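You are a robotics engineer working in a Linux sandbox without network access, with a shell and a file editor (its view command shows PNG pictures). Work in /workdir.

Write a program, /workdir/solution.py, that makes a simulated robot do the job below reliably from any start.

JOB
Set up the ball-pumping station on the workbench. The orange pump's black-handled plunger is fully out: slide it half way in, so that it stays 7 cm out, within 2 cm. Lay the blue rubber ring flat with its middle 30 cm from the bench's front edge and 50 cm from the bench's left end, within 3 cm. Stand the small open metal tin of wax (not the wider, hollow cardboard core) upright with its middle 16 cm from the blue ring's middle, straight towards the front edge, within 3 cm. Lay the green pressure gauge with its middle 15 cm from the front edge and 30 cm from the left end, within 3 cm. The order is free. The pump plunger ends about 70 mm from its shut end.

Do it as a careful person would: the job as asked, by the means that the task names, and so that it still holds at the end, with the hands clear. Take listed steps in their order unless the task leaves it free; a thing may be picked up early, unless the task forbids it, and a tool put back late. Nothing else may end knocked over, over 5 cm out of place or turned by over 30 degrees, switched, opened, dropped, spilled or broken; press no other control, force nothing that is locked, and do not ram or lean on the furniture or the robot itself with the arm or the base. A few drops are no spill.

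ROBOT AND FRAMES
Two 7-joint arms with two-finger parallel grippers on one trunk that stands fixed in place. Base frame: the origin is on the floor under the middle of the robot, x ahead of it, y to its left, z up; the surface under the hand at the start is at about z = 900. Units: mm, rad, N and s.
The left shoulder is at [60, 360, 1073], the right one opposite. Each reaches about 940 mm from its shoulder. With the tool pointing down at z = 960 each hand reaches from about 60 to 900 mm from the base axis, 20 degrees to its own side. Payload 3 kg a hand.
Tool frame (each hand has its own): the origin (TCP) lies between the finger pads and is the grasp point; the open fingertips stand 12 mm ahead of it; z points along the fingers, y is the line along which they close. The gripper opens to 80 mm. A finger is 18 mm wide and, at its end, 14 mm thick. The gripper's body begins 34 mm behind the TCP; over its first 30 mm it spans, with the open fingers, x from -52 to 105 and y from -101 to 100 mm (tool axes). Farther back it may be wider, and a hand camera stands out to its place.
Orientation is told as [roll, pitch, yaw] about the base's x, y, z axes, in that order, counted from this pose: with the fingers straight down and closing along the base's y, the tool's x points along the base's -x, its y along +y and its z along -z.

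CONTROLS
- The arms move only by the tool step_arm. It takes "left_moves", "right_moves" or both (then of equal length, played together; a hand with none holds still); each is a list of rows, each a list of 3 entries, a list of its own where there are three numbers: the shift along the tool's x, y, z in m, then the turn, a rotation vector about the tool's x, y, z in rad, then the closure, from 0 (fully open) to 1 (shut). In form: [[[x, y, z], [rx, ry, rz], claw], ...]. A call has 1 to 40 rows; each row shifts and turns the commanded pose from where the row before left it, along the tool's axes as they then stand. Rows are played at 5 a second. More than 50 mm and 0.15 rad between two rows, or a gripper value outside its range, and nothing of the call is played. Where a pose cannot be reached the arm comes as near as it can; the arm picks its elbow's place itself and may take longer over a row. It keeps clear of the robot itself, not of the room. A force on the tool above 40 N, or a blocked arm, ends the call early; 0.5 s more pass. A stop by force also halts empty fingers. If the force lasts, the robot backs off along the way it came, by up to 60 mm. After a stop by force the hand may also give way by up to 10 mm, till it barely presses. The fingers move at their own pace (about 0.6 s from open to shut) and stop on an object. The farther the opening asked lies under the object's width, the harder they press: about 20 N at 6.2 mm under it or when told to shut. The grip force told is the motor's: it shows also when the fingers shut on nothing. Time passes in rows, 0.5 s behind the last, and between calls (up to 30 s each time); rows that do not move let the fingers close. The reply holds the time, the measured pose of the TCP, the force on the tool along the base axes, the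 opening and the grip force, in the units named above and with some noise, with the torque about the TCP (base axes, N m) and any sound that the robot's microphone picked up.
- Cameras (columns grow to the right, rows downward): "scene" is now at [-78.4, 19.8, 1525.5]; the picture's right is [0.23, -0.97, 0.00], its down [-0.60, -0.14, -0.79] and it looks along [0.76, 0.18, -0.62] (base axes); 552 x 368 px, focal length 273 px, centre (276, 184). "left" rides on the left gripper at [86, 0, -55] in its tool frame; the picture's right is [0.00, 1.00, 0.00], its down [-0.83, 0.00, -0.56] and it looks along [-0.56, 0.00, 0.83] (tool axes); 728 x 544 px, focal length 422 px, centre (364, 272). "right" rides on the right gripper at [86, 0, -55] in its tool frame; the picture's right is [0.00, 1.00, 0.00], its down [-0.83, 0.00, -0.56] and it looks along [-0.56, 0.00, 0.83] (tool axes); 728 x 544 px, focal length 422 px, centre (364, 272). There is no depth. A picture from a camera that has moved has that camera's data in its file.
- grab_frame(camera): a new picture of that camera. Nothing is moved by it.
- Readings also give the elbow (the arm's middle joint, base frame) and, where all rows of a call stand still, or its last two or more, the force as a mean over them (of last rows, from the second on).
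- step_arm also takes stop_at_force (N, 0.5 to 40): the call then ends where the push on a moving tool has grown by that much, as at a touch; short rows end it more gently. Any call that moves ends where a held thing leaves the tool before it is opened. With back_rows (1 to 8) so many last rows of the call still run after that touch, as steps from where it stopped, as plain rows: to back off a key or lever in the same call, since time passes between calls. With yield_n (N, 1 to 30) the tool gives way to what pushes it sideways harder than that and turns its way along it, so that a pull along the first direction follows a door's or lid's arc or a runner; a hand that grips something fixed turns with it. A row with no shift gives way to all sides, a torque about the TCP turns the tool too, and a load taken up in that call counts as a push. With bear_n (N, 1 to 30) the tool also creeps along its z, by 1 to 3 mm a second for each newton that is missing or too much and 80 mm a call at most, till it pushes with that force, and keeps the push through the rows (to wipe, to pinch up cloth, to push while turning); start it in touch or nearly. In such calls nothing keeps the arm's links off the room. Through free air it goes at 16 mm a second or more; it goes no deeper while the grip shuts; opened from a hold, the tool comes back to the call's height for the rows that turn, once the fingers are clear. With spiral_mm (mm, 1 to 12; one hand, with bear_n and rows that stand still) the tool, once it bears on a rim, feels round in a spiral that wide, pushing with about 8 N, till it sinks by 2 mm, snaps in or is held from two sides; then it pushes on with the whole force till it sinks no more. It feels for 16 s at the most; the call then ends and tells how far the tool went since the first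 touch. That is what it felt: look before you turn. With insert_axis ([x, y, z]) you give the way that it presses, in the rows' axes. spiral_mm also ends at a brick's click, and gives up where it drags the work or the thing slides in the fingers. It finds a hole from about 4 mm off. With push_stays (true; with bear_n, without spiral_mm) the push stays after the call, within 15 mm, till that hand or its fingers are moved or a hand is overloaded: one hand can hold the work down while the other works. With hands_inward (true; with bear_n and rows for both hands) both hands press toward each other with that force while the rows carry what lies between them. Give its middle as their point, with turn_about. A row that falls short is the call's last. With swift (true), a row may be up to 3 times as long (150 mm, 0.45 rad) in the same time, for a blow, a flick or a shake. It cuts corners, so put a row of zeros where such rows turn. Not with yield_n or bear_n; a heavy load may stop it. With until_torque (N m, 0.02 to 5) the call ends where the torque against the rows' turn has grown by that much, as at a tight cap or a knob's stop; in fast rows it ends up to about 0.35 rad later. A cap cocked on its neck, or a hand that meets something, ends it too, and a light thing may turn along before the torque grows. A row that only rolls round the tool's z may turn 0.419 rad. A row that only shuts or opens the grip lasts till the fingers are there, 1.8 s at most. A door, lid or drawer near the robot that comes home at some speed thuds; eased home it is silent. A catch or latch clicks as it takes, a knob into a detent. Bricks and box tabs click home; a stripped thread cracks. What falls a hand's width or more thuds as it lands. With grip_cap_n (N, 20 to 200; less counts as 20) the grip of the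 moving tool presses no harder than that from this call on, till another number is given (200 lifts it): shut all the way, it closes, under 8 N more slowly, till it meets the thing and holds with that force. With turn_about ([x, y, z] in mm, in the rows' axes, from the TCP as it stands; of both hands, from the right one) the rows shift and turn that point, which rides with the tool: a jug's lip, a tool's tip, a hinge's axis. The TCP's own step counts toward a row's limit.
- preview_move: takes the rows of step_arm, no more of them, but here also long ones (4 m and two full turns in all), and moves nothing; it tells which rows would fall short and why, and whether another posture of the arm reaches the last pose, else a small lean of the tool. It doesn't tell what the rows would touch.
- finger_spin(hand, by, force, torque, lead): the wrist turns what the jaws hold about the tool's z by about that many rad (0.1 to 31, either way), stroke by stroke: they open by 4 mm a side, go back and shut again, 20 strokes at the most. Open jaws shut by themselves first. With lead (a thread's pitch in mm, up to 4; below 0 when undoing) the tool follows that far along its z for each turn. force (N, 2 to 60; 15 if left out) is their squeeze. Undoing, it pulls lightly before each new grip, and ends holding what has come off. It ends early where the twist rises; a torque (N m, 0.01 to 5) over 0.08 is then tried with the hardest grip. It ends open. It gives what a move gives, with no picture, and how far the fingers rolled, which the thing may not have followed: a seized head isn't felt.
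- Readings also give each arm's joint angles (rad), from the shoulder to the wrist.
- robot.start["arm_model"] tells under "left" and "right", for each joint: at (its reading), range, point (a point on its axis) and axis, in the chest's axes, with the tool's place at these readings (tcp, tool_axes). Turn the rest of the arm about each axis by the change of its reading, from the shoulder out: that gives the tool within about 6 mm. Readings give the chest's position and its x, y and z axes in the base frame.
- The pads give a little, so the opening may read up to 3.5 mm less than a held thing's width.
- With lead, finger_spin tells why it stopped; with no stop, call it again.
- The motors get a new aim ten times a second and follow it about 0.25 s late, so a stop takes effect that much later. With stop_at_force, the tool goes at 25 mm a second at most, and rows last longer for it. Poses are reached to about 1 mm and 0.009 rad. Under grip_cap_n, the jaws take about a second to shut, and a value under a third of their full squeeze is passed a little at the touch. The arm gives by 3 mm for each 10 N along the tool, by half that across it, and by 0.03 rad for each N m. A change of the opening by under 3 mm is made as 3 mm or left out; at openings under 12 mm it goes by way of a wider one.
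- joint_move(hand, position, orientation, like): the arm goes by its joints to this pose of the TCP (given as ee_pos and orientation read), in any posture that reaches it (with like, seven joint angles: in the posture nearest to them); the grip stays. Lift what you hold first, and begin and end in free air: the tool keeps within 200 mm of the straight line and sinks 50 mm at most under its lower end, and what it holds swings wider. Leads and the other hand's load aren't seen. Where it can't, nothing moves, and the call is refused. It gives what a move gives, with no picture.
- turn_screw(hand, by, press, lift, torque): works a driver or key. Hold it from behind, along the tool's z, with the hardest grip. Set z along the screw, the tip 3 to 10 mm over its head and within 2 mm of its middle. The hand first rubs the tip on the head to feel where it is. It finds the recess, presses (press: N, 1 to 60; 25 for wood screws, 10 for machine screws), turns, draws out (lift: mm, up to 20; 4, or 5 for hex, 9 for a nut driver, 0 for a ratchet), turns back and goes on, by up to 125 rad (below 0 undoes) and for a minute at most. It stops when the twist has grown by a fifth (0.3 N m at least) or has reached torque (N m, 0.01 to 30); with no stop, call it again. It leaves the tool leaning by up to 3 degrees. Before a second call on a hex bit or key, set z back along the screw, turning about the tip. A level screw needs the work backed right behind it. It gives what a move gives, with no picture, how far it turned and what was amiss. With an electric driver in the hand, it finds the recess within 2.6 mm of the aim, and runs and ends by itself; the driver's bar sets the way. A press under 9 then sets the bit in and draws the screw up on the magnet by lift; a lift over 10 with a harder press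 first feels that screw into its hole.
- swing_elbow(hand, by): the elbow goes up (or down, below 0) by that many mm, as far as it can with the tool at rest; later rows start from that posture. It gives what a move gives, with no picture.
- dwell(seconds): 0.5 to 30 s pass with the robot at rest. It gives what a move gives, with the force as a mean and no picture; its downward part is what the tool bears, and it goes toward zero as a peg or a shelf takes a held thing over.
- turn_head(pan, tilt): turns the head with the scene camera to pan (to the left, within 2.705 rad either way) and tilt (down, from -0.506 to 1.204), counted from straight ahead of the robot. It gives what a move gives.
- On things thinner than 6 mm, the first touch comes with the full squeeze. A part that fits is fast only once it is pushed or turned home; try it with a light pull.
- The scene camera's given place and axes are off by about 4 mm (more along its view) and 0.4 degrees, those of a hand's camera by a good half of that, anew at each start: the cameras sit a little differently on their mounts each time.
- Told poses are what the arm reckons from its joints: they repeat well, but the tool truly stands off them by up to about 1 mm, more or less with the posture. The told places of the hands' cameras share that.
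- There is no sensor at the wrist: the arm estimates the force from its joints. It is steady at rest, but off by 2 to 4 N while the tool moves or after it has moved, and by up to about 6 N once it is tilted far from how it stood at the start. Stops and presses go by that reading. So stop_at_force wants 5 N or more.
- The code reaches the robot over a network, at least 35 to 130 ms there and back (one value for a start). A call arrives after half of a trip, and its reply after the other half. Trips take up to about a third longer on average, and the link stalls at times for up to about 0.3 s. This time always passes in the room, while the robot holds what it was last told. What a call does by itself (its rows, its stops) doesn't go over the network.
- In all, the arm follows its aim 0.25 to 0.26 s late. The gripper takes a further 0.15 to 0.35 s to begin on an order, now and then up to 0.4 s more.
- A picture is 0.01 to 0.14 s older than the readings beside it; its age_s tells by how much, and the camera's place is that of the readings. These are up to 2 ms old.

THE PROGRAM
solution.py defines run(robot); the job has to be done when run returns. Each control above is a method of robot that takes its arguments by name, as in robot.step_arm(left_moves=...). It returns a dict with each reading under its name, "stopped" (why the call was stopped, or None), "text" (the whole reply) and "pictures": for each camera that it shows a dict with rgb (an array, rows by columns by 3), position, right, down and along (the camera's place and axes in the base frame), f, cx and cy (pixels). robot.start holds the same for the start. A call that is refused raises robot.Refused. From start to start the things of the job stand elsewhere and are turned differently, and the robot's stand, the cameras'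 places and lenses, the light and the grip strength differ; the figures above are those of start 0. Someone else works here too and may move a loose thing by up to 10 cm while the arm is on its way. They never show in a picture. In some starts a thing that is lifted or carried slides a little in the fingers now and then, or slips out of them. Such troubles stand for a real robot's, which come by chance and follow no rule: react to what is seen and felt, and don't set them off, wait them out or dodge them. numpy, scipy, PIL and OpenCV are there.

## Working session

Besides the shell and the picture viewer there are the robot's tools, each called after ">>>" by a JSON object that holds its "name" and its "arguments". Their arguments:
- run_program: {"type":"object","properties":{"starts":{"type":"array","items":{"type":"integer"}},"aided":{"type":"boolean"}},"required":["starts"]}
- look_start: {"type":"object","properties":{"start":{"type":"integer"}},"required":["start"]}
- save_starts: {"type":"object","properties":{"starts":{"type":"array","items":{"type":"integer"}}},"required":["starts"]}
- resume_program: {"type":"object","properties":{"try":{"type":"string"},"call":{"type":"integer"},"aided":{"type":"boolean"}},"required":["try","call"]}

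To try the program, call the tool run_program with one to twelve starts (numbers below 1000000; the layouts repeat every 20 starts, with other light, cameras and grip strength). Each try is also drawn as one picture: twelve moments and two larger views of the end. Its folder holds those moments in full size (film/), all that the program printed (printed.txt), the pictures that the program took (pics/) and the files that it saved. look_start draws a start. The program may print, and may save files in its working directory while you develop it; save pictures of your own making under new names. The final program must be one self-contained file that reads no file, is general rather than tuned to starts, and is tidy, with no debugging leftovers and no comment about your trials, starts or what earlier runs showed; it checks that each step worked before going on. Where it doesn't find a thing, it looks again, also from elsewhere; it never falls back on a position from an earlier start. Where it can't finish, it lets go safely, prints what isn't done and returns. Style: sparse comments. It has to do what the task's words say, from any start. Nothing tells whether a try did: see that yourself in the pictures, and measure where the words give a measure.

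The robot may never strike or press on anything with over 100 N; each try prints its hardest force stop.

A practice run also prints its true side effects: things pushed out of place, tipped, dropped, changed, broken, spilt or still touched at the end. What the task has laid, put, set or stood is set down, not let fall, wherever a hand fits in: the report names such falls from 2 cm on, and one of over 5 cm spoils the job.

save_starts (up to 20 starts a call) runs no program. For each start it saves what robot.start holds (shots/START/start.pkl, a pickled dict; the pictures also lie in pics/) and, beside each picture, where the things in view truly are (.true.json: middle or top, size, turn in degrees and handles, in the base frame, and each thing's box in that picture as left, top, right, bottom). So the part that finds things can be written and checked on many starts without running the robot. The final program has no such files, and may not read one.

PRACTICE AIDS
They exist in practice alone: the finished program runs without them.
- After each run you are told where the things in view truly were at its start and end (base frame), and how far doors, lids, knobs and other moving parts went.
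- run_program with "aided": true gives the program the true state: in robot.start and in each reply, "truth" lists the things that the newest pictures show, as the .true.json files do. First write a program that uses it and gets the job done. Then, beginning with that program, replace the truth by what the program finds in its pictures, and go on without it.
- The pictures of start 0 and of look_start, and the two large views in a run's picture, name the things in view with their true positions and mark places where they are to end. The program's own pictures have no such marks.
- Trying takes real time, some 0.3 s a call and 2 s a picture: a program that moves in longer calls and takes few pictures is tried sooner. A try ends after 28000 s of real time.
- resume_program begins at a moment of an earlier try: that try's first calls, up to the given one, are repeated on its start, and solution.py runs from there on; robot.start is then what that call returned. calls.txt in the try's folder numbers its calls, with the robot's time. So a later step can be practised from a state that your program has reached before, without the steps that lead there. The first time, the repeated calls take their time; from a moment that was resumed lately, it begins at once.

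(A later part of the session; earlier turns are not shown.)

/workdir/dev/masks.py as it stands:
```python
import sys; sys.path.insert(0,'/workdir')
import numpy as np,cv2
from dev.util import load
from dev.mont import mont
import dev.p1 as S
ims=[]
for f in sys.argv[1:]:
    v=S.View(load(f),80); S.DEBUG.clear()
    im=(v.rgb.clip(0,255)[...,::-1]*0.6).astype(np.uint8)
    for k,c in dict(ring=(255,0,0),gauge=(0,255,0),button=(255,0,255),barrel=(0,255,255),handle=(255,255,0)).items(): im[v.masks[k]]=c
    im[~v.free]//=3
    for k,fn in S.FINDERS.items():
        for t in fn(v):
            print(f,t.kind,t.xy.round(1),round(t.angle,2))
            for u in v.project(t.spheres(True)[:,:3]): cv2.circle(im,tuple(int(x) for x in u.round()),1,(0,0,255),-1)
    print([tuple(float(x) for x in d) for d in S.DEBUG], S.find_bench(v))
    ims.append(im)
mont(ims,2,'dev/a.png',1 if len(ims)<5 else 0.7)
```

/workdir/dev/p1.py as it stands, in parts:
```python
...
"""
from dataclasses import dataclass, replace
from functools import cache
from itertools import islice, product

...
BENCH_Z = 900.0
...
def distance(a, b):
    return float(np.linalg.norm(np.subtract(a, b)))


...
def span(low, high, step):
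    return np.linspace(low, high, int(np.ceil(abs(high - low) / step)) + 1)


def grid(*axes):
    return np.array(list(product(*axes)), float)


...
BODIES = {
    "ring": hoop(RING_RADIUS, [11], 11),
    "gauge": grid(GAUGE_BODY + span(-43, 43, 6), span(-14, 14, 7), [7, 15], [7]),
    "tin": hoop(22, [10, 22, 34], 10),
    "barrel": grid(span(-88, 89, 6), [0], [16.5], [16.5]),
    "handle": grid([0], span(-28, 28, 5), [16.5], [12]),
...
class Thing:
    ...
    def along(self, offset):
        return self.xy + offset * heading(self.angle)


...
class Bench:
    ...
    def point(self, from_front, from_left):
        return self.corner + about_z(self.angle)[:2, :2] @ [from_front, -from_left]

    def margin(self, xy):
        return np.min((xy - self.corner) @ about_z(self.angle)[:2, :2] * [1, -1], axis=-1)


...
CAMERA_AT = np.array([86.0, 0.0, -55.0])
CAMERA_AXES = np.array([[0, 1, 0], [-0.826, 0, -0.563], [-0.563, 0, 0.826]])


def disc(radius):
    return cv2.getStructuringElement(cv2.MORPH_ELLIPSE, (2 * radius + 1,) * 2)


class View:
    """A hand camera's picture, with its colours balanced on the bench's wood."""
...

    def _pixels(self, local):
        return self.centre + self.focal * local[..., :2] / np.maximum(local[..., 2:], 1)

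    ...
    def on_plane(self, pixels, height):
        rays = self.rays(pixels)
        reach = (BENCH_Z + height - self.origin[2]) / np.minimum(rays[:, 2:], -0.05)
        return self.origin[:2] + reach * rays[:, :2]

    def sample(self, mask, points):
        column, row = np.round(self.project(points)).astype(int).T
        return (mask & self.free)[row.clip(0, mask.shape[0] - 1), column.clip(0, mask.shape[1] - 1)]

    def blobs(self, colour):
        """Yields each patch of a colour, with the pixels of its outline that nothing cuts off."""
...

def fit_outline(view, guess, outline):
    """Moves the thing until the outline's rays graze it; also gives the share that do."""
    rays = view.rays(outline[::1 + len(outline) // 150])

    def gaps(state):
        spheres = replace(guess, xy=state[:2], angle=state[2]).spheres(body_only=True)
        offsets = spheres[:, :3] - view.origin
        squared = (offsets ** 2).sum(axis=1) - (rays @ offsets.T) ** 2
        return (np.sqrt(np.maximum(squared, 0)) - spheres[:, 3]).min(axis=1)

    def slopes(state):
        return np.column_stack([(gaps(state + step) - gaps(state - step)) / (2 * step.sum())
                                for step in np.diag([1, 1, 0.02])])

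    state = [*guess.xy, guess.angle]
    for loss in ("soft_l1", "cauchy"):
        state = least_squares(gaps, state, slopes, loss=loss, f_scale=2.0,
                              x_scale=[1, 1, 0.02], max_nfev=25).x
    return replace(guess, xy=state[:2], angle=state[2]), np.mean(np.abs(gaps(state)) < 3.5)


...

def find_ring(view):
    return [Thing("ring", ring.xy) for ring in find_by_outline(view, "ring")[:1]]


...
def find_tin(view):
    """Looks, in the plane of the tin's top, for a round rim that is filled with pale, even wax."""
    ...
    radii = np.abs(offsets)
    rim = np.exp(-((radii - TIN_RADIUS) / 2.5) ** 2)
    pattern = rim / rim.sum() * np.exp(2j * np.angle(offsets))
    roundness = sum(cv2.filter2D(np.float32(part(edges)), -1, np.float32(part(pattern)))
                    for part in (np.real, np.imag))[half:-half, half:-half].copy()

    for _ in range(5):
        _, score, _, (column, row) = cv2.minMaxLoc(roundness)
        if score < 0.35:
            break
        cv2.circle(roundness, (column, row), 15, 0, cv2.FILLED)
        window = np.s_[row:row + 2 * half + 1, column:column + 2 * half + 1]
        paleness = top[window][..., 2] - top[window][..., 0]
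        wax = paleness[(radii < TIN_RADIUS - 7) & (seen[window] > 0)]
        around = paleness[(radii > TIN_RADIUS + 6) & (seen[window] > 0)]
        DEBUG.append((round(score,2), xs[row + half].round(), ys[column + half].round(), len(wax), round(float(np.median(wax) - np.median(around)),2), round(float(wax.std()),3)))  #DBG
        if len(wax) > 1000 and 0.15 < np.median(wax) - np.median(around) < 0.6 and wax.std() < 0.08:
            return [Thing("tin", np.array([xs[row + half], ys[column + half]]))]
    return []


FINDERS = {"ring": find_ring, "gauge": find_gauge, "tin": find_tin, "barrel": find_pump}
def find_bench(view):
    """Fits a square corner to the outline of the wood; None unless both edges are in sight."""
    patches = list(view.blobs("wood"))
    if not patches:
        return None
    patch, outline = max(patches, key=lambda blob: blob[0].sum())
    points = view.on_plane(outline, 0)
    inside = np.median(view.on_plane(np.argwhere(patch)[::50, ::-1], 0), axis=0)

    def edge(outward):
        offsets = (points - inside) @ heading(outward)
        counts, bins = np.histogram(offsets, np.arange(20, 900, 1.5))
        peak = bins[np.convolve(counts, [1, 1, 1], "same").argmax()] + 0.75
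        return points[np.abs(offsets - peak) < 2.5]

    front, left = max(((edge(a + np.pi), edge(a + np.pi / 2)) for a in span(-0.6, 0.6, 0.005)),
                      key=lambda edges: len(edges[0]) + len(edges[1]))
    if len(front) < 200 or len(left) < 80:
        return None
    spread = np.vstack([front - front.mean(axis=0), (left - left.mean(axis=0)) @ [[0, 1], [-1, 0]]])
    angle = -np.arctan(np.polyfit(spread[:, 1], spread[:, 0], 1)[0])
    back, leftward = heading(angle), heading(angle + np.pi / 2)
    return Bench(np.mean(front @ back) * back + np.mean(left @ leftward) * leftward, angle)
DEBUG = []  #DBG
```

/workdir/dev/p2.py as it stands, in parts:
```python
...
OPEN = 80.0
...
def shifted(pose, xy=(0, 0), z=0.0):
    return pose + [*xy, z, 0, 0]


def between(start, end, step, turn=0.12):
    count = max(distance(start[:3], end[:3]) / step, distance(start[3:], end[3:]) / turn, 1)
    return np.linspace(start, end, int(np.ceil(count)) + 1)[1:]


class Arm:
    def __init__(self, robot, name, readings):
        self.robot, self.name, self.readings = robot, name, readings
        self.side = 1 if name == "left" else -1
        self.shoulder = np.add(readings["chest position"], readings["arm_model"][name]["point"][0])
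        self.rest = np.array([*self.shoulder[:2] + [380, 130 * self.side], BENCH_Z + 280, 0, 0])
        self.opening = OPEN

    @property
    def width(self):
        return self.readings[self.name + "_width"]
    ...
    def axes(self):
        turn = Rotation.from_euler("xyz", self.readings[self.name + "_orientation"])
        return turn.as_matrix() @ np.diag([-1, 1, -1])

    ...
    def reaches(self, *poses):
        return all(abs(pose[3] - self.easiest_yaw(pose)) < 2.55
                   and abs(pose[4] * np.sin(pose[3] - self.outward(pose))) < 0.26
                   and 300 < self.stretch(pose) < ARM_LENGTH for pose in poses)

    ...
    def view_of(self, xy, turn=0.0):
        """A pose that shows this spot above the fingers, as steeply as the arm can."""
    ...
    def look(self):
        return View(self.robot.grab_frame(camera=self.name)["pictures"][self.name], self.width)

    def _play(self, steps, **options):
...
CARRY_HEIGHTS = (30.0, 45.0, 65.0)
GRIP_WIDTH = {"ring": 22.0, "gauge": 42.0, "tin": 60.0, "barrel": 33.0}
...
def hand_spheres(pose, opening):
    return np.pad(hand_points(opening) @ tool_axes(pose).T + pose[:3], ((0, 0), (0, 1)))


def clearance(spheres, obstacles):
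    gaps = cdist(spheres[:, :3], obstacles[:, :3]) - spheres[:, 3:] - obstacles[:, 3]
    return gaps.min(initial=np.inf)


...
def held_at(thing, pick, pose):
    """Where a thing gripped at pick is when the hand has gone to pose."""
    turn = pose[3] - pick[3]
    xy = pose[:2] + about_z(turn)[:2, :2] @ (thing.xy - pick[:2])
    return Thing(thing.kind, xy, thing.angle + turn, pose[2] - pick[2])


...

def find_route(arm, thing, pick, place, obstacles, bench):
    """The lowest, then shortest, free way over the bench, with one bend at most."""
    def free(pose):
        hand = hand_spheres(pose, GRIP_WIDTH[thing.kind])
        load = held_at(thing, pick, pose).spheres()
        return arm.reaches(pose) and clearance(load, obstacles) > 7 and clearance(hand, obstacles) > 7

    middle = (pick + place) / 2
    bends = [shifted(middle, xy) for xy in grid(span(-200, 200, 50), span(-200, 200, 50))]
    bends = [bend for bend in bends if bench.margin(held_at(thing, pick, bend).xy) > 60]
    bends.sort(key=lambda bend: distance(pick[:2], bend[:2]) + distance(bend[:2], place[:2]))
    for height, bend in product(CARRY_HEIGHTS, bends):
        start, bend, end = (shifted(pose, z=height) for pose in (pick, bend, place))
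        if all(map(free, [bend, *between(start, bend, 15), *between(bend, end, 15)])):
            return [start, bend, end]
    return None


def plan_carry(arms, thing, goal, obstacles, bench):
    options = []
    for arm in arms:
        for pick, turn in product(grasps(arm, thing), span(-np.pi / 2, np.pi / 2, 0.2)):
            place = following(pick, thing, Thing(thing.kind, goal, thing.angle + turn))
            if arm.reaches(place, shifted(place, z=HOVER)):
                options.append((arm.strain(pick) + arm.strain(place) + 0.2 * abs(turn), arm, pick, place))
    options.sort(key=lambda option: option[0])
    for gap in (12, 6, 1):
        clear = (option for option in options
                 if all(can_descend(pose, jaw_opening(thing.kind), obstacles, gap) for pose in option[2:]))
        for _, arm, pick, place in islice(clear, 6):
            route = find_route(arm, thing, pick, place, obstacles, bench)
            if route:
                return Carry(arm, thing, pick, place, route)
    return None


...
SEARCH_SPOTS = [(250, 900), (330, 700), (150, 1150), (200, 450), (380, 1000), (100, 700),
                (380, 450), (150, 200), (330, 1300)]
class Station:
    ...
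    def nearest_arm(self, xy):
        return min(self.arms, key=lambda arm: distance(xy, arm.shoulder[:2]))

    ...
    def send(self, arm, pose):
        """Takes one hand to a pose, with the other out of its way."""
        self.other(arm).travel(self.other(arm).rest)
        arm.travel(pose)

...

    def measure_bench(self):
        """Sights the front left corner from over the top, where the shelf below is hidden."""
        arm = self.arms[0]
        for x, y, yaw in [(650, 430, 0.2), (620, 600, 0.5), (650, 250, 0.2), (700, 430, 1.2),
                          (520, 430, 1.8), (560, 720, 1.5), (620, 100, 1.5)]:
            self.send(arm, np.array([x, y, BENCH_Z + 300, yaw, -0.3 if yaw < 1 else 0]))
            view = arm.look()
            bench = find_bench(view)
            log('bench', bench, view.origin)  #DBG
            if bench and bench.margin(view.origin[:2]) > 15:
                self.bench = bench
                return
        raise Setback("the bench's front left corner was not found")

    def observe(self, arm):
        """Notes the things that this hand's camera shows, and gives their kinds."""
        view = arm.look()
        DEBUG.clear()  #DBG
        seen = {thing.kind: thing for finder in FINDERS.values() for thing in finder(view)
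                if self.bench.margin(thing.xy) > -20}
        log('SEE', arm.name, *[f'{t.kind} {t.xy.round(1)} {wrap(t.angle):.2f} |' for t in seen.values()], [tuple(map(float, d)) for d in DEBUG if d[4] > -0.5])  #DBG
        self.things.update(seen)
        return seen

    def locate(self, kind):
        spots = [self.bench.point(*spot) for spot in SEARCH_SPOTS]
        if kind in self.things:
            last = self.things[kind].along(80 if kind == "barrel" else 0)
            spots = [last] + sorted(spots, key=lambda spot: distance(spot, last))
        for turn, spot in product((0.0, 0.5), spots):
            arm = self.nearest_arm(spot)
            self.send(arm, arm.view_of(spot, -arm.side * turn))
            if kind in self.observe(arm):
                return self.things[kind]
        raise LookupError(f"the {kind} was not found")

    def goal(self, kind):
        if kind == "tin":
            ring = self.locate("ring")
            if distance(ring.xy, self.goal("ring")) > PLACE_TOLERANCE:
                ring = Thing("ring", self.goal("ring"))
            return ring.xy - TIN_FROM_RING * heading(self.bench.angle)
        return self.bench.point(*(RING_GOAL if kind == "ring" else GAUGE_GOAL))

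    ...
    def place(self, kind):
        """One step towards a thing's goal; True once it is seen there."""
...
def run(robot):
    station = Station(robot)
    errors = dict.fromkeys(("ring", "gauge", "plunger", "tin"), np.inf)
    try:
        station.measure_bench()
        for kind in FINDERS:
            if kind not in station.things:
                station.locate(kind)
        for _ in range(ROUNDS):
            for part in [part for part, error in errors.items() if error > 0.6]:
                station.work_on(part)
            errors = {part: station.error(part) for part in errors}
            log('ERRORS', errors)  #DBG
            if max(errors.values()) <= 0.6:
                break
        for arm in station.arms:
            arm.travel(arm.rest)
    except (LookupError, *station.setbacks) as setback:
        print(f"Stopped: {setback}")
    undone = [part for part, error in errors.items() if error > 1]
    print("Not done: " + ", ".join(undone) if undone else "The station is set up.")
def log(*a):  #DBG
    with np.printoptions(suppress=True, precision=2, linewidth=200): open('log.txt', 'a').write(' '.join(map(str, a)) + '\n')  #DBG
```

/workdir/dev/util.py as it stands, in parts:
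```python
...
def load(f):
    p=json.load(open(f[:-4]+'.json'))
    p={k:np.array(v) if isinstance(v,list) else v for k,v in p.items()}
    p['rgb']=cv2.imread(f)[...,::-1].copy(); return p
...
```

```bash
cd /workdir; R=runs/006_start0/pics; python3 dev/masks.py $R/107_right.png $R/018_left.png $R/079_left.png $R/059_right.png; grep -n -A22 "PLAN tin" runs/006_start0/log.txt | sed -e 's/ q \[[^]]*\]//' | cut -c1-170 | head -48
```

```text
runs/006_start0/pics/107_right.png barrel [ 750.1 -346.2] 1.57
runs/006_start0/pics/107_right.png handle [ 749.4 -119.3] 1.57
[(0.37, 750.0, -169.0, 1649.0, 0.11, 0.23)] None
runs/006_start0/pics/018_left.png ring [641.7 -95.2] 0.0
[(0.86, 628.0, -81.0, 1649.0, -1.4, 0.034), (0.39, 628.0, -96.0, 1649.0, -1.31, 0.252), (0.35, 622.0, -67.0, 1649.0, -0.02, 0.53)] Bench(corner=array([500.09834633, -34.68263122]), angle=np.float64(-0.002864556399693285))
runs/006_start0/pics/079_left.png gauge [596.3  -5.3] 1.58
[] Bench(corner=array([499.47747564,  59.7240918 ]), angle=np.float64(-0.00275048249477422))
runs/006_start0/pics/059_right.png gauge [ 565.1 -274. ] 1.57
runs/006_start0/pics/059_right.png tin [ 485.3 -304.2] 0.0
[(0.4, 485.0, -304.0, 1649.0, 0.17, 0.078)] Bench(corner=array([ 499.42032809, -195.19688733]), angle=np.float64(0.0007806920024958444))
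137:PLAN tin right [870.7  -78.7  923.72   3.48  -0.45] [646.04 138.09 923.72   3.48  -0.45] [758.37  29.7  953.72   3.48  -0.45] 689.0 605.0
138-r 39 rows -> [ 870.5   -79.9  1043.4     3.47   -0.45] w 79.9 0.0 F [-1.4, 1.3, 0.2] t 294.9  
139-SEE right tin [867.6 -80.3] 0.00 | [(0.72, 868.0, -80.0, 1649.0, 0.34, 0.013)]
140-r 6 rows -> [867.8  -80.3  973.7    3.48  -0.45] w 79.9 0.0 F [0.7, 0.2, -0.4] t 297.3  
141-r 15 rows -> [867.9  -80.   923.5    3.48  -0.45] w 79.9 0.2 F [-0.8, 1.1, 0.6] t 300.9  
142-r 5 rows -> [867.8  -80.   923.4    3.48  -0.46] w 62.6 20.4 F [0.6, -0.1, 1.8] t 302.9  
143-r 4 rows -> [867.7  -79.9  953.7    3.47  -0.45] w 62.6 20.1 F [-1.7, -1.1, -1.1] t 304.3  
144-r 11 rows -> [757.8   29.4  954.     3.48  -0.44] w 62.6 20.4 F [-1.3, 0.5, -0.3] t 307.1  
145-r 11 rows -> [712.5   72.1  956.     3.48  -0.45] w 0.0 15.8 F [-0.9, -0.4, -1.2] t 308.8 stopped in row 4 (right hand): the held thing left the tool; the commanded p
146-r 5 rows -> [ 712.8    72.6  1030.1     3.48   -0.45] w 0.0 16.0 F [0.2, -1.2, -1.6] t 310.4  
147-r 5 rows -> [ 712.9    72.2  1029.8     3.48   -0.45] w 79.9 0.0 F [0.1, 0.0, 0.0] t 312.6  
148-r 39 rows -> [ 438.8 -489.1 1181.2   -0.     0. ] w 79.9 0.0 F [-3.0, 0.6, -1.0] t 321.0  
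149-l 15 rows -> [ 654.2   190.5  1189.8    -0.28   -0.02] w 79.9 0.0 F [-1.1, -1.3, 0.4] t 324.6  
150-SEE left ring [807.9 140.9] 0.00 | gauge [658.6 342.1] 1.53 | tin [739.2  81.1] 0.00 | [(0.73, 739.0, 81.0, 1649.0, 0.34, 0.008)]
151-l 4 rows -> [ 627.9   126.7  1190.6    -0.39   -0.09] w 79.9 0.0 F [-0.3, -0.7, 0.6] t 326.7  
152-SEE left ring [806.3 139.6] 0.00 | gauge [657.5 343. ] 1.53 | tin [738.5  79.7] 0.00 | [(0.74, 738.0, 80.0, 1649.0, 0.36, 0.007)]
153:PLAN tin left [738.5   79.7  921.     0.39   0.  ] [647.92 140.   921.     0.39   0.  ] [693.21 109.85 951.     0.39   0.  ] 648.0 542.0
154-l 15 rows -> [ 736.6    79.7  1039.9     0.39   -0.  ] w 79.9 0.1 F [-0.3, -1.3, -0.5] t 330.9  
155-SEE left ring [809.3 140.3] 0.00 | tin [741.2  79.6] 0.00 | [(0.61, 741.0, 80.0, 1649.0, 0.37, 0.01)]
156-l 6 rows -> [742.2  79.4 971.4   0.4  -0. ] w 79.9 0.0 F [-1.5, -0.8, 0.3] t 333.1  
157-l 15 rows -> [741.   79.6 920.6   0.4  -0. ] w 79.9 0.1 F [-1.0, -1.3, 1.6] t 336.7  
158-l 5 rows -> [741.   79.7 920.4   0.4  -0. ] w 62.3 20.3 F [-0.9, -1.4, 1.5] t 338.6  
159-l 4 rows -> [741.2  78.8 951.5   0.4  -0. ] w 62.3 19.7 F [-0.6, -0.7, -0.8] t 340.0  
160-l 6 rows -> [692.9 110.7 951.    0.4  -0. ] w 62.3 20.1 F [0.2, -1.7, -0.8] t 341.8  
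161-l 5 rows -> [648.3  139.8  950.8    0.39   0.  ] w 62.3 19.6 F [-0.8, -1.0, -0.5] t 343.4  
162-l 10 rows -> [648.5 139.9 920.9   0.4  -0. ] w 62.3 20.3 F [-1.3, -0.9, 0.7] t 346.0  
163-l 5 rows -> [648.5 139.9 920.9   0.4  -0. ] w 79.9 0.2 F [-1.3, -1.0, 1.9] t 348.0  
164-l 7 rows -> [ 648.2  139.6 1030.4    0.4   -0. ] w 79.9 0.1 F [0.0, -0.9, 0.3] t 350.0  
165-l 12 rows -> [ 656.    185.3  1189.3    -0.29   -0.02] w 79.9 0.1 F [-0.5, -2.2, 0.9] t 352.9  
166-SEE left ring [808.2 141.2] 0.00 | gauge [658.6 342.4] 1.53 | tin [649.2 136.9] 0.00 | [(0.64, 649.0, 137.0, 1649.0, 0.36, 0.006)]
167-l 5 rows -> [ 583.5   161.4  1190.6    -0.36   -0.2 ] w 79.9 0.2 F [-0.4, -0.6, 1.1] t 355.0  
168-SEE left ring [805.8 140.7] 0.00 | gauge [656.1 341.9] 1.51 | tin [647.1 135.1] 0.00 | [(0.65, 647.0, 135.0, 1649.0, 0.37, 0.005)]
169-l 5 rows -> [ 652.1   186.   1190.     -0.28   -0.03] w 79.9 0.1 F [-1.2, -1.6, 1.5] t 357.1  
170-SEE left ring [808.2 140.9] 0.00 | gauge [658.7 342.6] 1.53 | tin [649.6 137. ] 0.00 | [(0.63, 650.0, 137.0, 1649.0, 0.36, 0.006)]
171-l 9 rows -> [ 628.9   344.2  1189.9    -0.03   -0.29] w 79.9 0.1 F [0.0, -0.5, 0.2] t 359.9  
172-SEE left gauge [657.9 342.5] 1.54 | tin [648.5 139.5] 0.00 | [(0.76, 648.0, 140.0, 1649.0, 0.35, 0.004)]
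173-l 11 rows -> [ 440.1  489.  1180.6   -0.    -0. ] w 79.9 0.1 F [-0.4, -1.3, 0.5] t 363.1  
174-r 12 rows -> [ 632.2  -313.3  1189.3     0.08   -0.1 ] w 79.9 0.1 F [-2.0, -0.2, 2.3] t 366.1  
175-SEE right barrel [ 751.6 -383.1] 1.57 | handle [ 751.5 -115.5] 1.57 | [(0.47, 1055.0, -433.0, 1649.0, -0.41, 0.09)]
```

View /workdir/dev/a.png

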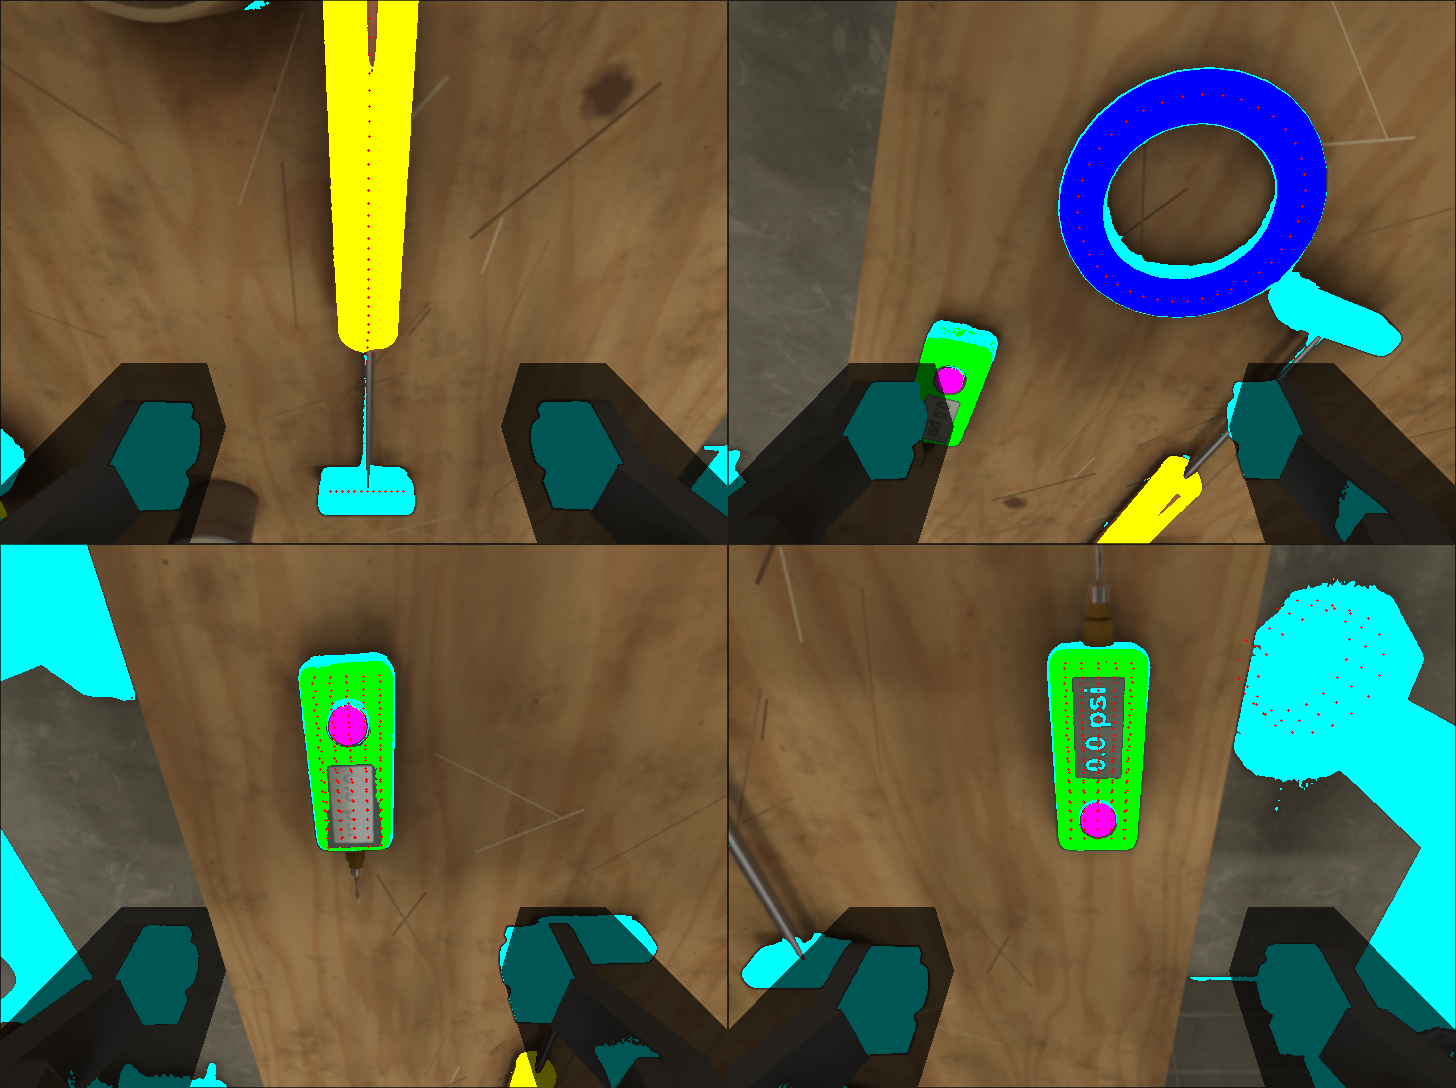

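```bash
cd /workdir; cat > dev/cal.py <<'E'
import sys,glob,time; sys.path.insert(0,'/workdir')
from dev.util import load
from dev.p1 import *
from itertools import combinations
import copy
np.set_printoptions(suppress=True,precision=2,linewidth=200,legacy='1.25')
SP=np.array([2.5,2.5,3.5,.004,.004,.004])
def rem(v,e):
    w=copy.copy(v); w.origin=v.origin+e[:3]@v.axes; w.axes=Rotation.from_rotvec(e[3:]).as_matrix().T@v.axes; return w
def grain(v):
    g=np.log(8+v.rgb[...,1]); g=(128+700*(g-cv2.GaussianBlur(g,(0,0),10))).clip(0,255).astype(np.uint8)
    m=cv2.erode((v.masks['wood']&v.free).astype(np.uint8),disc(10))
    k,d=cv2.SIFT_create(2500,contrastThreshold=0.02).detectAndCompute(g,m)
    return cv2.KeyPoint_convert(k),d
def cal(views):
    G=[(v,*grain(v)) for v in views]; pairs=[]
    for (a,pa,da),(b,pb,db) in combinations(G,2):
        near=(cdist(a.on_plane(pa,0),b.on_plane(pb,0))<20)
        ms=np.array([(m.queryIdx,m.trainIdx) for m in cv2.BFMatcher(crossCheck=True).match(da,db) if near[m.queryIdx,m.trainIdx]]).reshape(-1,2).astype(int)
        pairs.append((a,b,pa[ms[:,0]],pb[ms[:,1]]))
    def mis(e):
        return np.concatenate([(rem(a,e*SP).on_plane(pa,0)-rem(b,e*SP).on_plane(pb,0)).ravel() for a,b,pa,pb in pairs]+[e]*2)
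    f=least_squares(mis,np.zeros(6),loss='soft_l1')
    print([len(p[2]) for p in pairs],f.x,'before',np.median(abs(mis(np.zeros(6)))).round(2),'after',np.median(abs(f.fun)).round(2))
    return f.x*SP
R='runs/006_start0/pics/'
V=lambda n:View(load(R+n+'.png'),80)
for s in (['000_left','004_left'],['000_left','004_left','101_left'],['000_left','004_left','018_left','079_left','101_left'],['004_left','101_left','167_left'],['000_left','004_left','018_left','079_left','101_left','167_left','164_left']):
    e=cal([V(n) for n in s]); print('   ',find_bench(rem(V('004_left'),e)),find_ring(rem(V('018_left'),e))[0].xy-[646,-92])
for s in (['000_right','008_right'],['000_right','008_right','011_right'],['008_right','056_right','059_right'],['000_right','008_right','011_right','056_right','059_right','107_right','150_right']):
    e=cal([V(n) for n in s]); print('   ',find_ring(rem(V('000_right'),e))[0].xy-[646,-92],find_tin(rem(V('014_right'),e))[0].xy,find_tin(rem(V('150_right'),e))[0].xy)
E
python3 dev/cal.py
```

```text
[452] [ 1.63  0.7  -2.01  1.18  0.62  0.04] before 2.08 after 0.26
    Bench(corner=array([499.59, 652.52]), angle=0.004923197971713337) [0.97 0.15]
[452, 453, 338] [ 1.8   1.38 -1.95  1.75  1.1  -0.6 ] before 1.7 after 0.27
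    Bench(corner=array([499.45, 653.41]), angle=0.0075350125701654875) [ 2.2  -0.55]
[452, 3, 35, 453, 0, 0, 338, 118, 11, 69] [ 1.26  0.79 -1.9   1.26  0.79  0.13] before 1.76 after 0.3
    Bench(corner=array([499.98, 651.87]), angle=0.004714198846701409) [ 0.32 -0.39]
[338, 25, 101] [ 1.22  0.46 -1.82  1.01  0.88  0.18] before 2.52 after 0.29
    Bench(corner=array([499.67, 651.58]), angle=0.005312649748348426) [-0.04  0.05]
[452, 3, 35, 453, 54, 326, 0, 0, 338, 25, 172, 118, 11, 28, 71, 69, 49, 162, 101, 477, 101] [ 1.23  0.67 -1.87  1.23  0.92 -0.  ] before 1.84 after 0.31
    Bench(corner=array([499.57, 651.69]), angle=0.005768825666651928) [ 0.17 -0.14]
[236] [ 0.34 -0.23  0.84 -0.15  0.11  0.  ] before 0.9 after 0.48
    [1.48 1.08] [870.41 -77.47] [869.   -81.07]
[236, 118, 269] [ 0.49 -0.43  0.85 -0.3   0.16  0.08] before 0.89 after 0.5
    [1.2  1.44] [869.86 -77.33] [868.59 -81.25]
[258, 54, 86] [-0.19 -0.66  0.78 -0.37  0.18  0.4 ] before 1.05 after 0.45
    [ 0.89 -0.19] [870.98 -80.12] [868.61 -79.47]
[236, 118, 267, 21, 24, 4, 269, 258, 54, 69, 16, 131, 38, 47, 22, 86, 63, 5, 31, 1, 17] [-0.12 -0.51  0.7  -0.22  0.15  0.4 ] before 1.07 after 0.49
    [1.08 0.06] [871.13 -79.88] [868.35 -79.72]
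```

```bash
cd /workdir; python3 - <<'E'
s=open('dev/p1.py').read()
def rep(a,b):
    global s
    assert s.count(a)==1,(a,s.count(a)); s=s.replace(a,b)
def cut(a,b,new):
    global s
    i=s.index(a); j=s.index(b,i); s=s[:i]+new+s[j:]
rep("from dataclasses import","from copy import copy\nfrom dataclasses import")
rep("import islice, product","import combinations, islice, product")
rep("CAMERA_AXES = np.array([[0, 1, 0], [-0.826, 0, -0.563], [-0.563, 0, 0.826]])\n","CAMERA_AXES = np.array([[0, 1, 0], [-0.826, 0, -0.563], [-0.563, 0, 0.826]])\nMOUNT_PLAY = np.array([2.5, 2.5, 3.5, 0.004, 0.004, 0.004])\n")
rep('''    def _pixels(self, local):''','''    def corrected(self, mount_error):
        """The same picture, with the camera shifted and turned in its own axes."""
        view = copy(self)
        view.origin = self.origin + mount_error[:3] @ self.axes
        view.axes = Rotation.from_rotvec(mount_error[3:]).as_matrix().T @ self.axes
        return view

    def _pixels(self, local):''')
cut("def fit_outline","def find_ring",'''def grain_marks(view):
    shade = np.log(8 + view.rgb[..., 1])
    grain = (128 + 700 * (shade - cv2.GaussianBlur(shade, (0, 0), 10))).clip(0, 255)
    wood = cv2.erode(np.uint8(view.masks["wood"] & view.free), disc(10))
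    marks, looks = cv2.SIFT_create(2500, contrastThreshold=0.02).detectAndCompute(np.uint8(grain), wood)
    return view, cv2.KeyPoint_convert(marks), looks


def find_mount_error(views):
    """The camera's shift and turn with which the wood's grain lies alike in all these views."""
    pairs = []
    marked = [marks for marks in map(grain_marks, views) if len(marks[1]) > 20]
    for (a, in_a, looks_a), (b, in_b, looks_b) in combinations(marked, 2):
        matches = cv2.BFMatcher(crossCheck=True).match(looks_a, looks_b)
        in_a, in_b = in_a[[m.queryIdx for m in matches]], in_b[[m.trainIdx for m in matches]]
        near = np.linalg.norm(a.on_plane(in_a, 0) - b.on_plane(in_b, 0), axis=1) < 25
        if near.sum() >= 20:
            pairs.append((a, in_a[near], b, in_b[near]))

    def misfit(error):
        gaps = [a.corrected(error).on_plane(in_a, 0) - b.corrected(error).on_plane(in_b, 0)
                for a, in_a, b, in_b in pairs]
        return np.concatenate([*map(np.ravel, gaps), error / MOUNT_PLAY])

    DEBUG[:] = [len(p[1]) for p in pairs]  #DBG
    return least_squares(misfit, np.zeros(6), loss="soft_l1", x_scale=MOUNT_PLAY).x


def fit_outline(view, guess, outline):
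    """Moves the thing until the outline's rays graze it; also gives the share that do."""
    rays = view.rays(outline[::1 + len(outline) // 150])

    def gaps(state):
        spheres = replace(guess, xy=state[:2], angle=state[2]).spheres(body_only=True)
        offsets = spheres[:, :3] - view.origin
        squared = (offsets ** 2).sum(axis=1) - (rays @ offsets.T) ** 2
        return (np.sqrt(np.maximum(squared, 0)) - spheres[:, 3]).min(axis=1)

    def slopes(state):
        return np.column_stack([(gaps(state + step) - gaps(state - step)) / (2 * step.sum())
                                for step in np.diag([1, 1, 0.02])])

    state = min(([*guess.along(offset), guess.angle] for offset in span(-60, 60, 4)),
                key=lambda state: np.abs(gaps(state)).sum())
    for loss in ("soft_l1", "cauchy"):
        state = least_squares(gaps, state, slopes, loss=loss, f_scale=2.0,
                              x_scale=[1, 1, 0.02], max_nfev=25).x
    return replace(guess, xy=state[:2], angle=state[2]), np.mean(np.abs(gaps(state)) < 3.5)


def find_by_outline(view, kind):
    """All patches that have this kind's colour, shape and size, the best first."""
    found = []
    length = np.ptp(BODIES[kind][:, :2], axis=0).max() + 2 * BODIES[kind][0, 3]
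    for patch, outline in view.blobs(kind):
        flat = view.on_plane(outline, BODIES[kind][:, 2].mean())
        middle, sides, degrees = cv2.minAreaRect(flat.astype(np.float32))
        if not 0.5 * length < max(sides) < 1.6 * length:
            continue
        across = (sides[0] < sides[1]) != (kind == "handle")
        guess = Thing(kind, np.array(middle), np.radians(degrees) + across * np.pi / 2)
        thing, grazing = fit_outline(view, guess, outline)
        centres = thing.spheres(body_only=True)[:, :3]
        in_sight = view.sample(view.free, centres).mean()
        covered = view.sample(patch, centres).mean()
        FITS.append((kind, thing.xy.round(), round(float(grazing), 2), round(float(in_sight), 2), round(float(covered), 2)))  #DBG
        if grazing > 0.6 and in_sight > 0.5 and covered > 0.85 * in_sight:
            found.append((grazing * covered, thing))
    return [thing for _, thing in sorted(found, key=lambda pair: -pair[0])]


''')
rep("        if score < 0.35:\n","        if score < 0.42:\n")
rep('''        if len(wax) > 1000 and 0.15 < np.median(wax) - np.median(around) < 0.6 and wax.std() < 0.08:
''','''        if len(wax) < 1000 or top[row + half, column + half, 0] < np.log(70):
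            continue
        if 0.15 < np.median(wax) - np.percentile(around, 35) < 0.6 and wax.std() < 0.08:
''')
rep('''    if len(front) < 200 or len(left) < 80:
        return None
''','''    if min(len(front), len(left)) < 100:
        return None
''')
rep('''    return Bench(np.mean(front @ back) * back + np.mean(left @ leftward) * leftward, angle)
''','''    bench = Bench(np.mean(front @ back) * back + np.mean(left @ leftward) * leftward, angle)
    return bench if np.mean(bench.margin(wood) < -8) < 0.02 else None
''')
rep('''    inside = np.median(view.on_plane(np.argwhere(patch)[::50, ::-1], 0), axis=0)
''','''    wood = view.on_plane(np.argwhere(patch)[::50, ::-1], 0)
    inside = np.median(wood, axis=0)
''')
s+="FITS = []  #DBG\n"
open('dev/p1.py','w').write(s)

s=open('dev/p2.py').read()
rep('''        self.opening = OPEN

''','''        self.opening = OPEN
        self.mount_error = np.zeros(6)

''')
rep('''        return View(self.robot.grab_frame(camera=self.name)["pictures"][self.name], self.width)
''','''        picture = self.robot.grab_frame(camera=self.name)["pictures"][self.name]
        return View(picture, self.width).corrected(self.mount_error)
''')
cut("def find_route","def plan_carry",'''def find_route(arm, thing, pick, place, obstacles, bench):
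    """A low, short way with one bend, that leaves bare bench under the load where it can."""
    def way(bend, step):
        return [*between(pick, bend, step), *between(bend, place, step)]

    def cost(bend):
        loads = [held_at(thing, pick, pose) for pose in way(bend, 25)]
        room = [min(clearance(load.spheres()[::3], obstacles), bench.margin(load.xy) - 40) for load in loads]
        length = distance(pick[:2], bend[:2]) + distance(bend[:2], place[:2])
        return length * (1 + np.mean(np.maximum(45 - np.array(room), 0) ** 2) / 400)

    def free(pose):
        hand = hand_spheres(pose, GRIP_WIDTH[thing.kind])
        load = held_at(thing, pick, pose).spheres()
        return arm.reaches(pose) and min(clearance(load, obstacles), clearance(hand, obstacles)) > 7

    bends = [shifted((pick + place) / 2, xy) for xy in grid(span(-160, 160, 40), span(-160, 160, 40))]
    bends = [bend for bend in bends if bench.margin(held_at(thing, pick, bend).xy) > 60]
    for bend, height in product(sorted(bends, key=cost)[:25], CARRY_HEIGHTS):
        if all(free(shifted(pose, z=height)) for pose in way(bend, 15)):
            return [shifted(pose, z=height) for pose in (pick, bend, place)]
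    return None


''')
rep('''    def measure_bench(self):''','''    def calibrate(self, arm):
        spot = arm.shoulder[:2] + [600, -50 * arm.side]
        views = []
        for height, yaw, pitch in [(290, 0.0, -0.3), (230, 0.7, -0.15), (170, 1.4, 0.0)]:
            self.send(arm, np.array([*spot, BENCH_Z + height, -arm.side * yaw, pitch]))
            views.append(arm.look())
        arm.mount_error = find_mount_error(views)
        log('CAL', arm.name, arm.mount_error / MOUNT_PLAY, DEBUG)  #DBG

    def measure_bench(self):''')
cut("    def locate(self","    def goal(",'''    def search(self, kinds, spots):
        """Looks at one spot after another, then at all from another side; gives the kinds not seen."""
        missing = set(kinds)
        for turn, spot in product((0.0, 0.5), spots):
            arm = self.nearest_arm(spot)
            self.send(arm, arm.view_of(spot, -arm.side * turn))
            missing -= self.observe(arm).keys()
            if not missing:
                break
        return missing

    def survey(self):
        self.search(FINDERS, [self.bench.point(*spot) for spot in SEARCH_SPOTS])

    def locate(self, kind):
        spots = [self.bench.point(*spot) for spot in SEARCH_SPOTS]
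        if kind in self.things:
            last = self.things[kind].along(80 if kind == "barrel" else 0)
            spots = [last] + sorted(spots, key=lambda spot: distance(spot, last))
        if self.search([kind], spots):
            raise LookupError(f"the {kind} was not found")
        return self.things[kind]

''')
rep("self.bench.margin(thing.xy) > -20","self.bench.margin(thing.xy) > -5")
rep('''        station.measure_bench()
        for kind in FINDERS:
            if kind not in station.things:
                station.locate(kind)
''','''        for arm in reversed(station.arms):
            station.calibrate(arm)
        station.measure_bench()
        station.survey()
''')
open('dev/p2.py','w').write(s)
E
cat dev/p1.py dev/p2.py > solution.py; python3 dev/test_plan.py 0 5 8 11 | cut -c1-160;  R=runs/006_start0/pics; python3 dev/masks.py $R/107_right.png $R/018_left.png $R/079_left.png $R/059_right.png $R/004_left.png
```

```text
start 0
   ring left [ 597.91 -111.78  915.     -1.18    0.  ] [751.91 130.22 915.    -1.18   0.  ] [555. -71. 945.] 629.0 643.0 0.4s
   gauge right [ 565.   -262.5   915.      1.57    0.  ] [600.    13.   915.     1.57   0.  ] [ 582. -245.  945.] 429.0 570.0 0.3s
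   gauge left [600.    13.   915.    -1.57   0.  ] [650.   363.   915.    -1.57   0.  ] [625. 188. 945.] 556.0 504.0 0.5s
  pump [ 750.   -355.    915.      1.57    0.  ] [745.01 -87.11 920.96  -3.67  -0.72] 0 0.2s
   tin right [870.   -80.   923.72   3.47  -0.45] [640.   150.   923.72   3.47  -0.45] [675.  75. 954.] 688.0 609.0 0.2s
start 5
   ring left [606.42  23.65 915.    -0.47   0.  ] [776.42 253.65 915.    -0.47   0.  ] [611.  59. 945.] 556.0 638.0 0.4s
   gauge right [ 515.   -342.5   915.      1.57    0.  ] [600.    13.   915.     1.57   0.  ] [ 638. -325.  945.] 370.0 570.0 0.3s
   gauge left [600.    13.   915.    -1.57   0.  ] [650.   513.   915.    -1.57   0.  ] [625. 263. 945.] 556.0 524.0 0.6s
  pump [ 750.   -206.    915.      1.57    0.  ] [747.43  60.49 919.85  -3.67  -0.25] 0 0.4s
   tin left [870.    70.   923.72  -3.49  -0.45] [640.   300.   923.72  -3.29  -0.45] [675. 225. 954.] 691.0 414.0 0.2s
start 8
   ring left [650.13 -71.26 915.    -1.64   0.  ] [798.13 153.74 915.    -1.64   0.  ] [644.   1. 945.] 645.0 680.0 0.3s
   gauge right [ 588.   -216.5   915.      1.57    0.  ] [650.    13.   915.     1.57   0.  ] [ 659. -182.  945.] 462.0 612.0 0.3s
   gauge left [650.    13.   915.    -1.57   0.  ] [700.   363.   915.    -1.57   0.  ] [675. 188. 945.] 599.0 554.0 0.4s
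  pump [ 800.   -356.    915.      1.57    0.  ] [795.01 -88.11 920.96  -3.67  -0.72] 0 0.1s
   tin right [920.   -80.   923.96   3.46  -0.72] [690.   150.   923.96   3.46  -0.72] [725.  75. 954.] 704.0 616.0 0.2s
start 11
   ring left [ 581.1  -150.18  915.     -1.51    0.  ] [748.1   96.82 915.    -1.51   0.  ] [585. -67. 945.] 643.0 650.0 0.3s
   gauge right [ 821.   -332.5   915.      1.57    0.  ] [600.    13.   915.     1.57   0.  ] [ 630. -240.  960.] 675.0 571.0 0.4s
   gauge left [600.    13.   915.    -1.57   0.  ] [650.   313.   915.    -1.57   0.  ] [625. 163. 945.] 556.0 506.0 0.6s
  pump [ 750.   -406.    915.      1.57    0.  ] [ 745.01 -138.11  920.96   -3.67   -0.72] 0 0.2s
   tin right [ 870.   -130.    923.72    3.42   -0.45] [640.   100.   923.72   3.42  -0.45] [675.  25. 954.] 673.0 577.0 0.2s
runs/006_start0/pics/107_right.png barrel [ 750.1 -377.3] 1.57
runs/006_start0/pics/107_right.png handle [ 749.4 -119.3] 1.57
[] None
runs/006_start0/pics/018_left.png ring [641.7 -95.2] 0.0
runs/006_start0/pics/018_left.png gauge [ 560.6 -278.7] 1.55
runs/006_start0/pics/018_left.png barrel [ 743.6 -377.2] 1.58
runs/006_start0/pics/018_left.png handle [ 741.  -117.7] 1.58
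[(0.86, 628.0, -81.0, 1649.0, -1.4, 0.034)] None
runs/006_start0/pics/079_left.png gauge [596.3  -5.3] 1.58
[] None
runs/006_start0/pics/059_right.png gauge [ 565.1 -274. ] 1.57
[] None
[] Bench(corner=array([504.21326314, 643.58372592]), angle=np.float64(0.005885721613981041))
```

>>> {"name": "run_program", "arguments": {"starts": [8,11]}}

```text
start 8: the program ran to its end; ended at 354 s after 148 calls; force stops 0; side effects: none; picture: runs/007_start8/film.png
truly, at the start (base frame, mm): pump plunger middle [800.0, -132.0, 916.0], slid to 140.0 (shut 0.0, open 140.0); ball ring middle [702.0, -75.0, 911.0], turned 180.0 degrees; free end of the workbench top [925.0, 335.0, 900.0], turned 180.0 degrees; open wax tin middle [920.0, -80.0, 921.0], turned 180.0 degrees; pressure gauge middle [588.0, -237.0, 911.0], turned 180.0 degrees; bleed button middle [588.0, -189.0, 925.0], slid to -0.0 (shut 0.0, open 3.0); ball pump middle [800.0, -405.0, 916.0], turned 180.0 degrees
truly, at the end (base frame, mm): pump plunger middle [800.0, -195.0, 916.0], slid to 76.7 (shut 0.0, open 140.0); ball ring middle [848.0, 150.0, 911.0], turned -180.0 degrees; free end of the workbench top [925.0, 335.0, 900.0], turned 180.0 degrees; open wax tin middle [689.0, 149.0, 921.0], turned -168.0 degrees; pressure gauge middle [701.0, 345.0, 911.0], turned 179.0 degrees; bleed button middle [701.0, 392.0, 925.0], slid to -0.0 (shut 0.0, open 3.0)
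truly, parts that move: pump plunger slides from 0 (shut) to 140 (open) mm: 140 at the start, 76.7 to 140 on the way, 76.7 at the end; bleed button slides from 0 (shut) to 3 (open) mm: -0 at the start, -0 to -0 on the way, -0 at the end
plunger: the barrel is not where it was; looking again
plunger: the barrel is not where it was; looking again
The station is set up.

start 11: the program ran to its end; ended at 553 s after 219 calls; force stops 0; side effects: none; picture: runs/007_start11/film.png
truly, at the start (base frame, mm): pump plunger middle [750.0, -182.0, 916.0], slid to 140.0 (shut 0.0, open 140.0); ball ring middle [633.0, -147.0, 911.0], turned 180.0 degrees; free end of the workbench top [875.0, 285.0, 900.0], turned 180.0 degrees; open wax tin middle [870.0, -130.0, 921.0], turned 180.0 degrees; pressure gauge middle [821.0, -353.0, 911.0], turned 180.0 degrees; bleed button middle [821.0, -305.0, 925.0], slid to -0.0 (shut 0.0, open 3.0); ball pump middle [750.0, -455.0, 916.0], turned 180.0 degrees; empty tape core middle [810.0, -520.0, 925.0], turned 180.0 degrees
truly, at the end (base frame, mm): pump plunger middle [752.0, -243.0, 916.0], slid to 79.1 (shut 0.0, open 140.0); ball ring middle [802.0, 101.0, 911.0], turned -178.0 degrees; free end of the workbench top [875.0, 285.0, 900.0], turned 180.0 degrees; open wax tin middle [644.0, 102.0, 921.0], turned -138.0 degrees; pressure gauge middle [652.0, 293.0, 911.0], turned -179.0 degrees; bleed button middle [651.0, 341.0, 925.0], slid to -0.0 (shut 0.0, open 3.0); ball pump middle [750.0, -455.0, 916.0], turned 180.0 degrees; empty tape core middle [810.0, -520.0, 925.0], turned 180.0 degrees
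truly, parts that move: pump plunger slides from 0 (shut) to 140 (open) mm: 140 at the start, 79.1 to 140 on the way, 79.1 at the end; bleed button slides from 0 (shut) to 3 (open) mm: -0 at the start, -0 to -0 on the way, -0 at the end
tin: something lies where the tin should go; looking again
tin: something lies where the tin should go; looking again
tin: stopped in row 8 (right hand): the held thing left the tool; the commanded pose is now the measured one; looking again
tin: stopped in row 7 (right hand): the held thing left the tool; the commanded pose is now the measured one; looking again
The station is set up.
```

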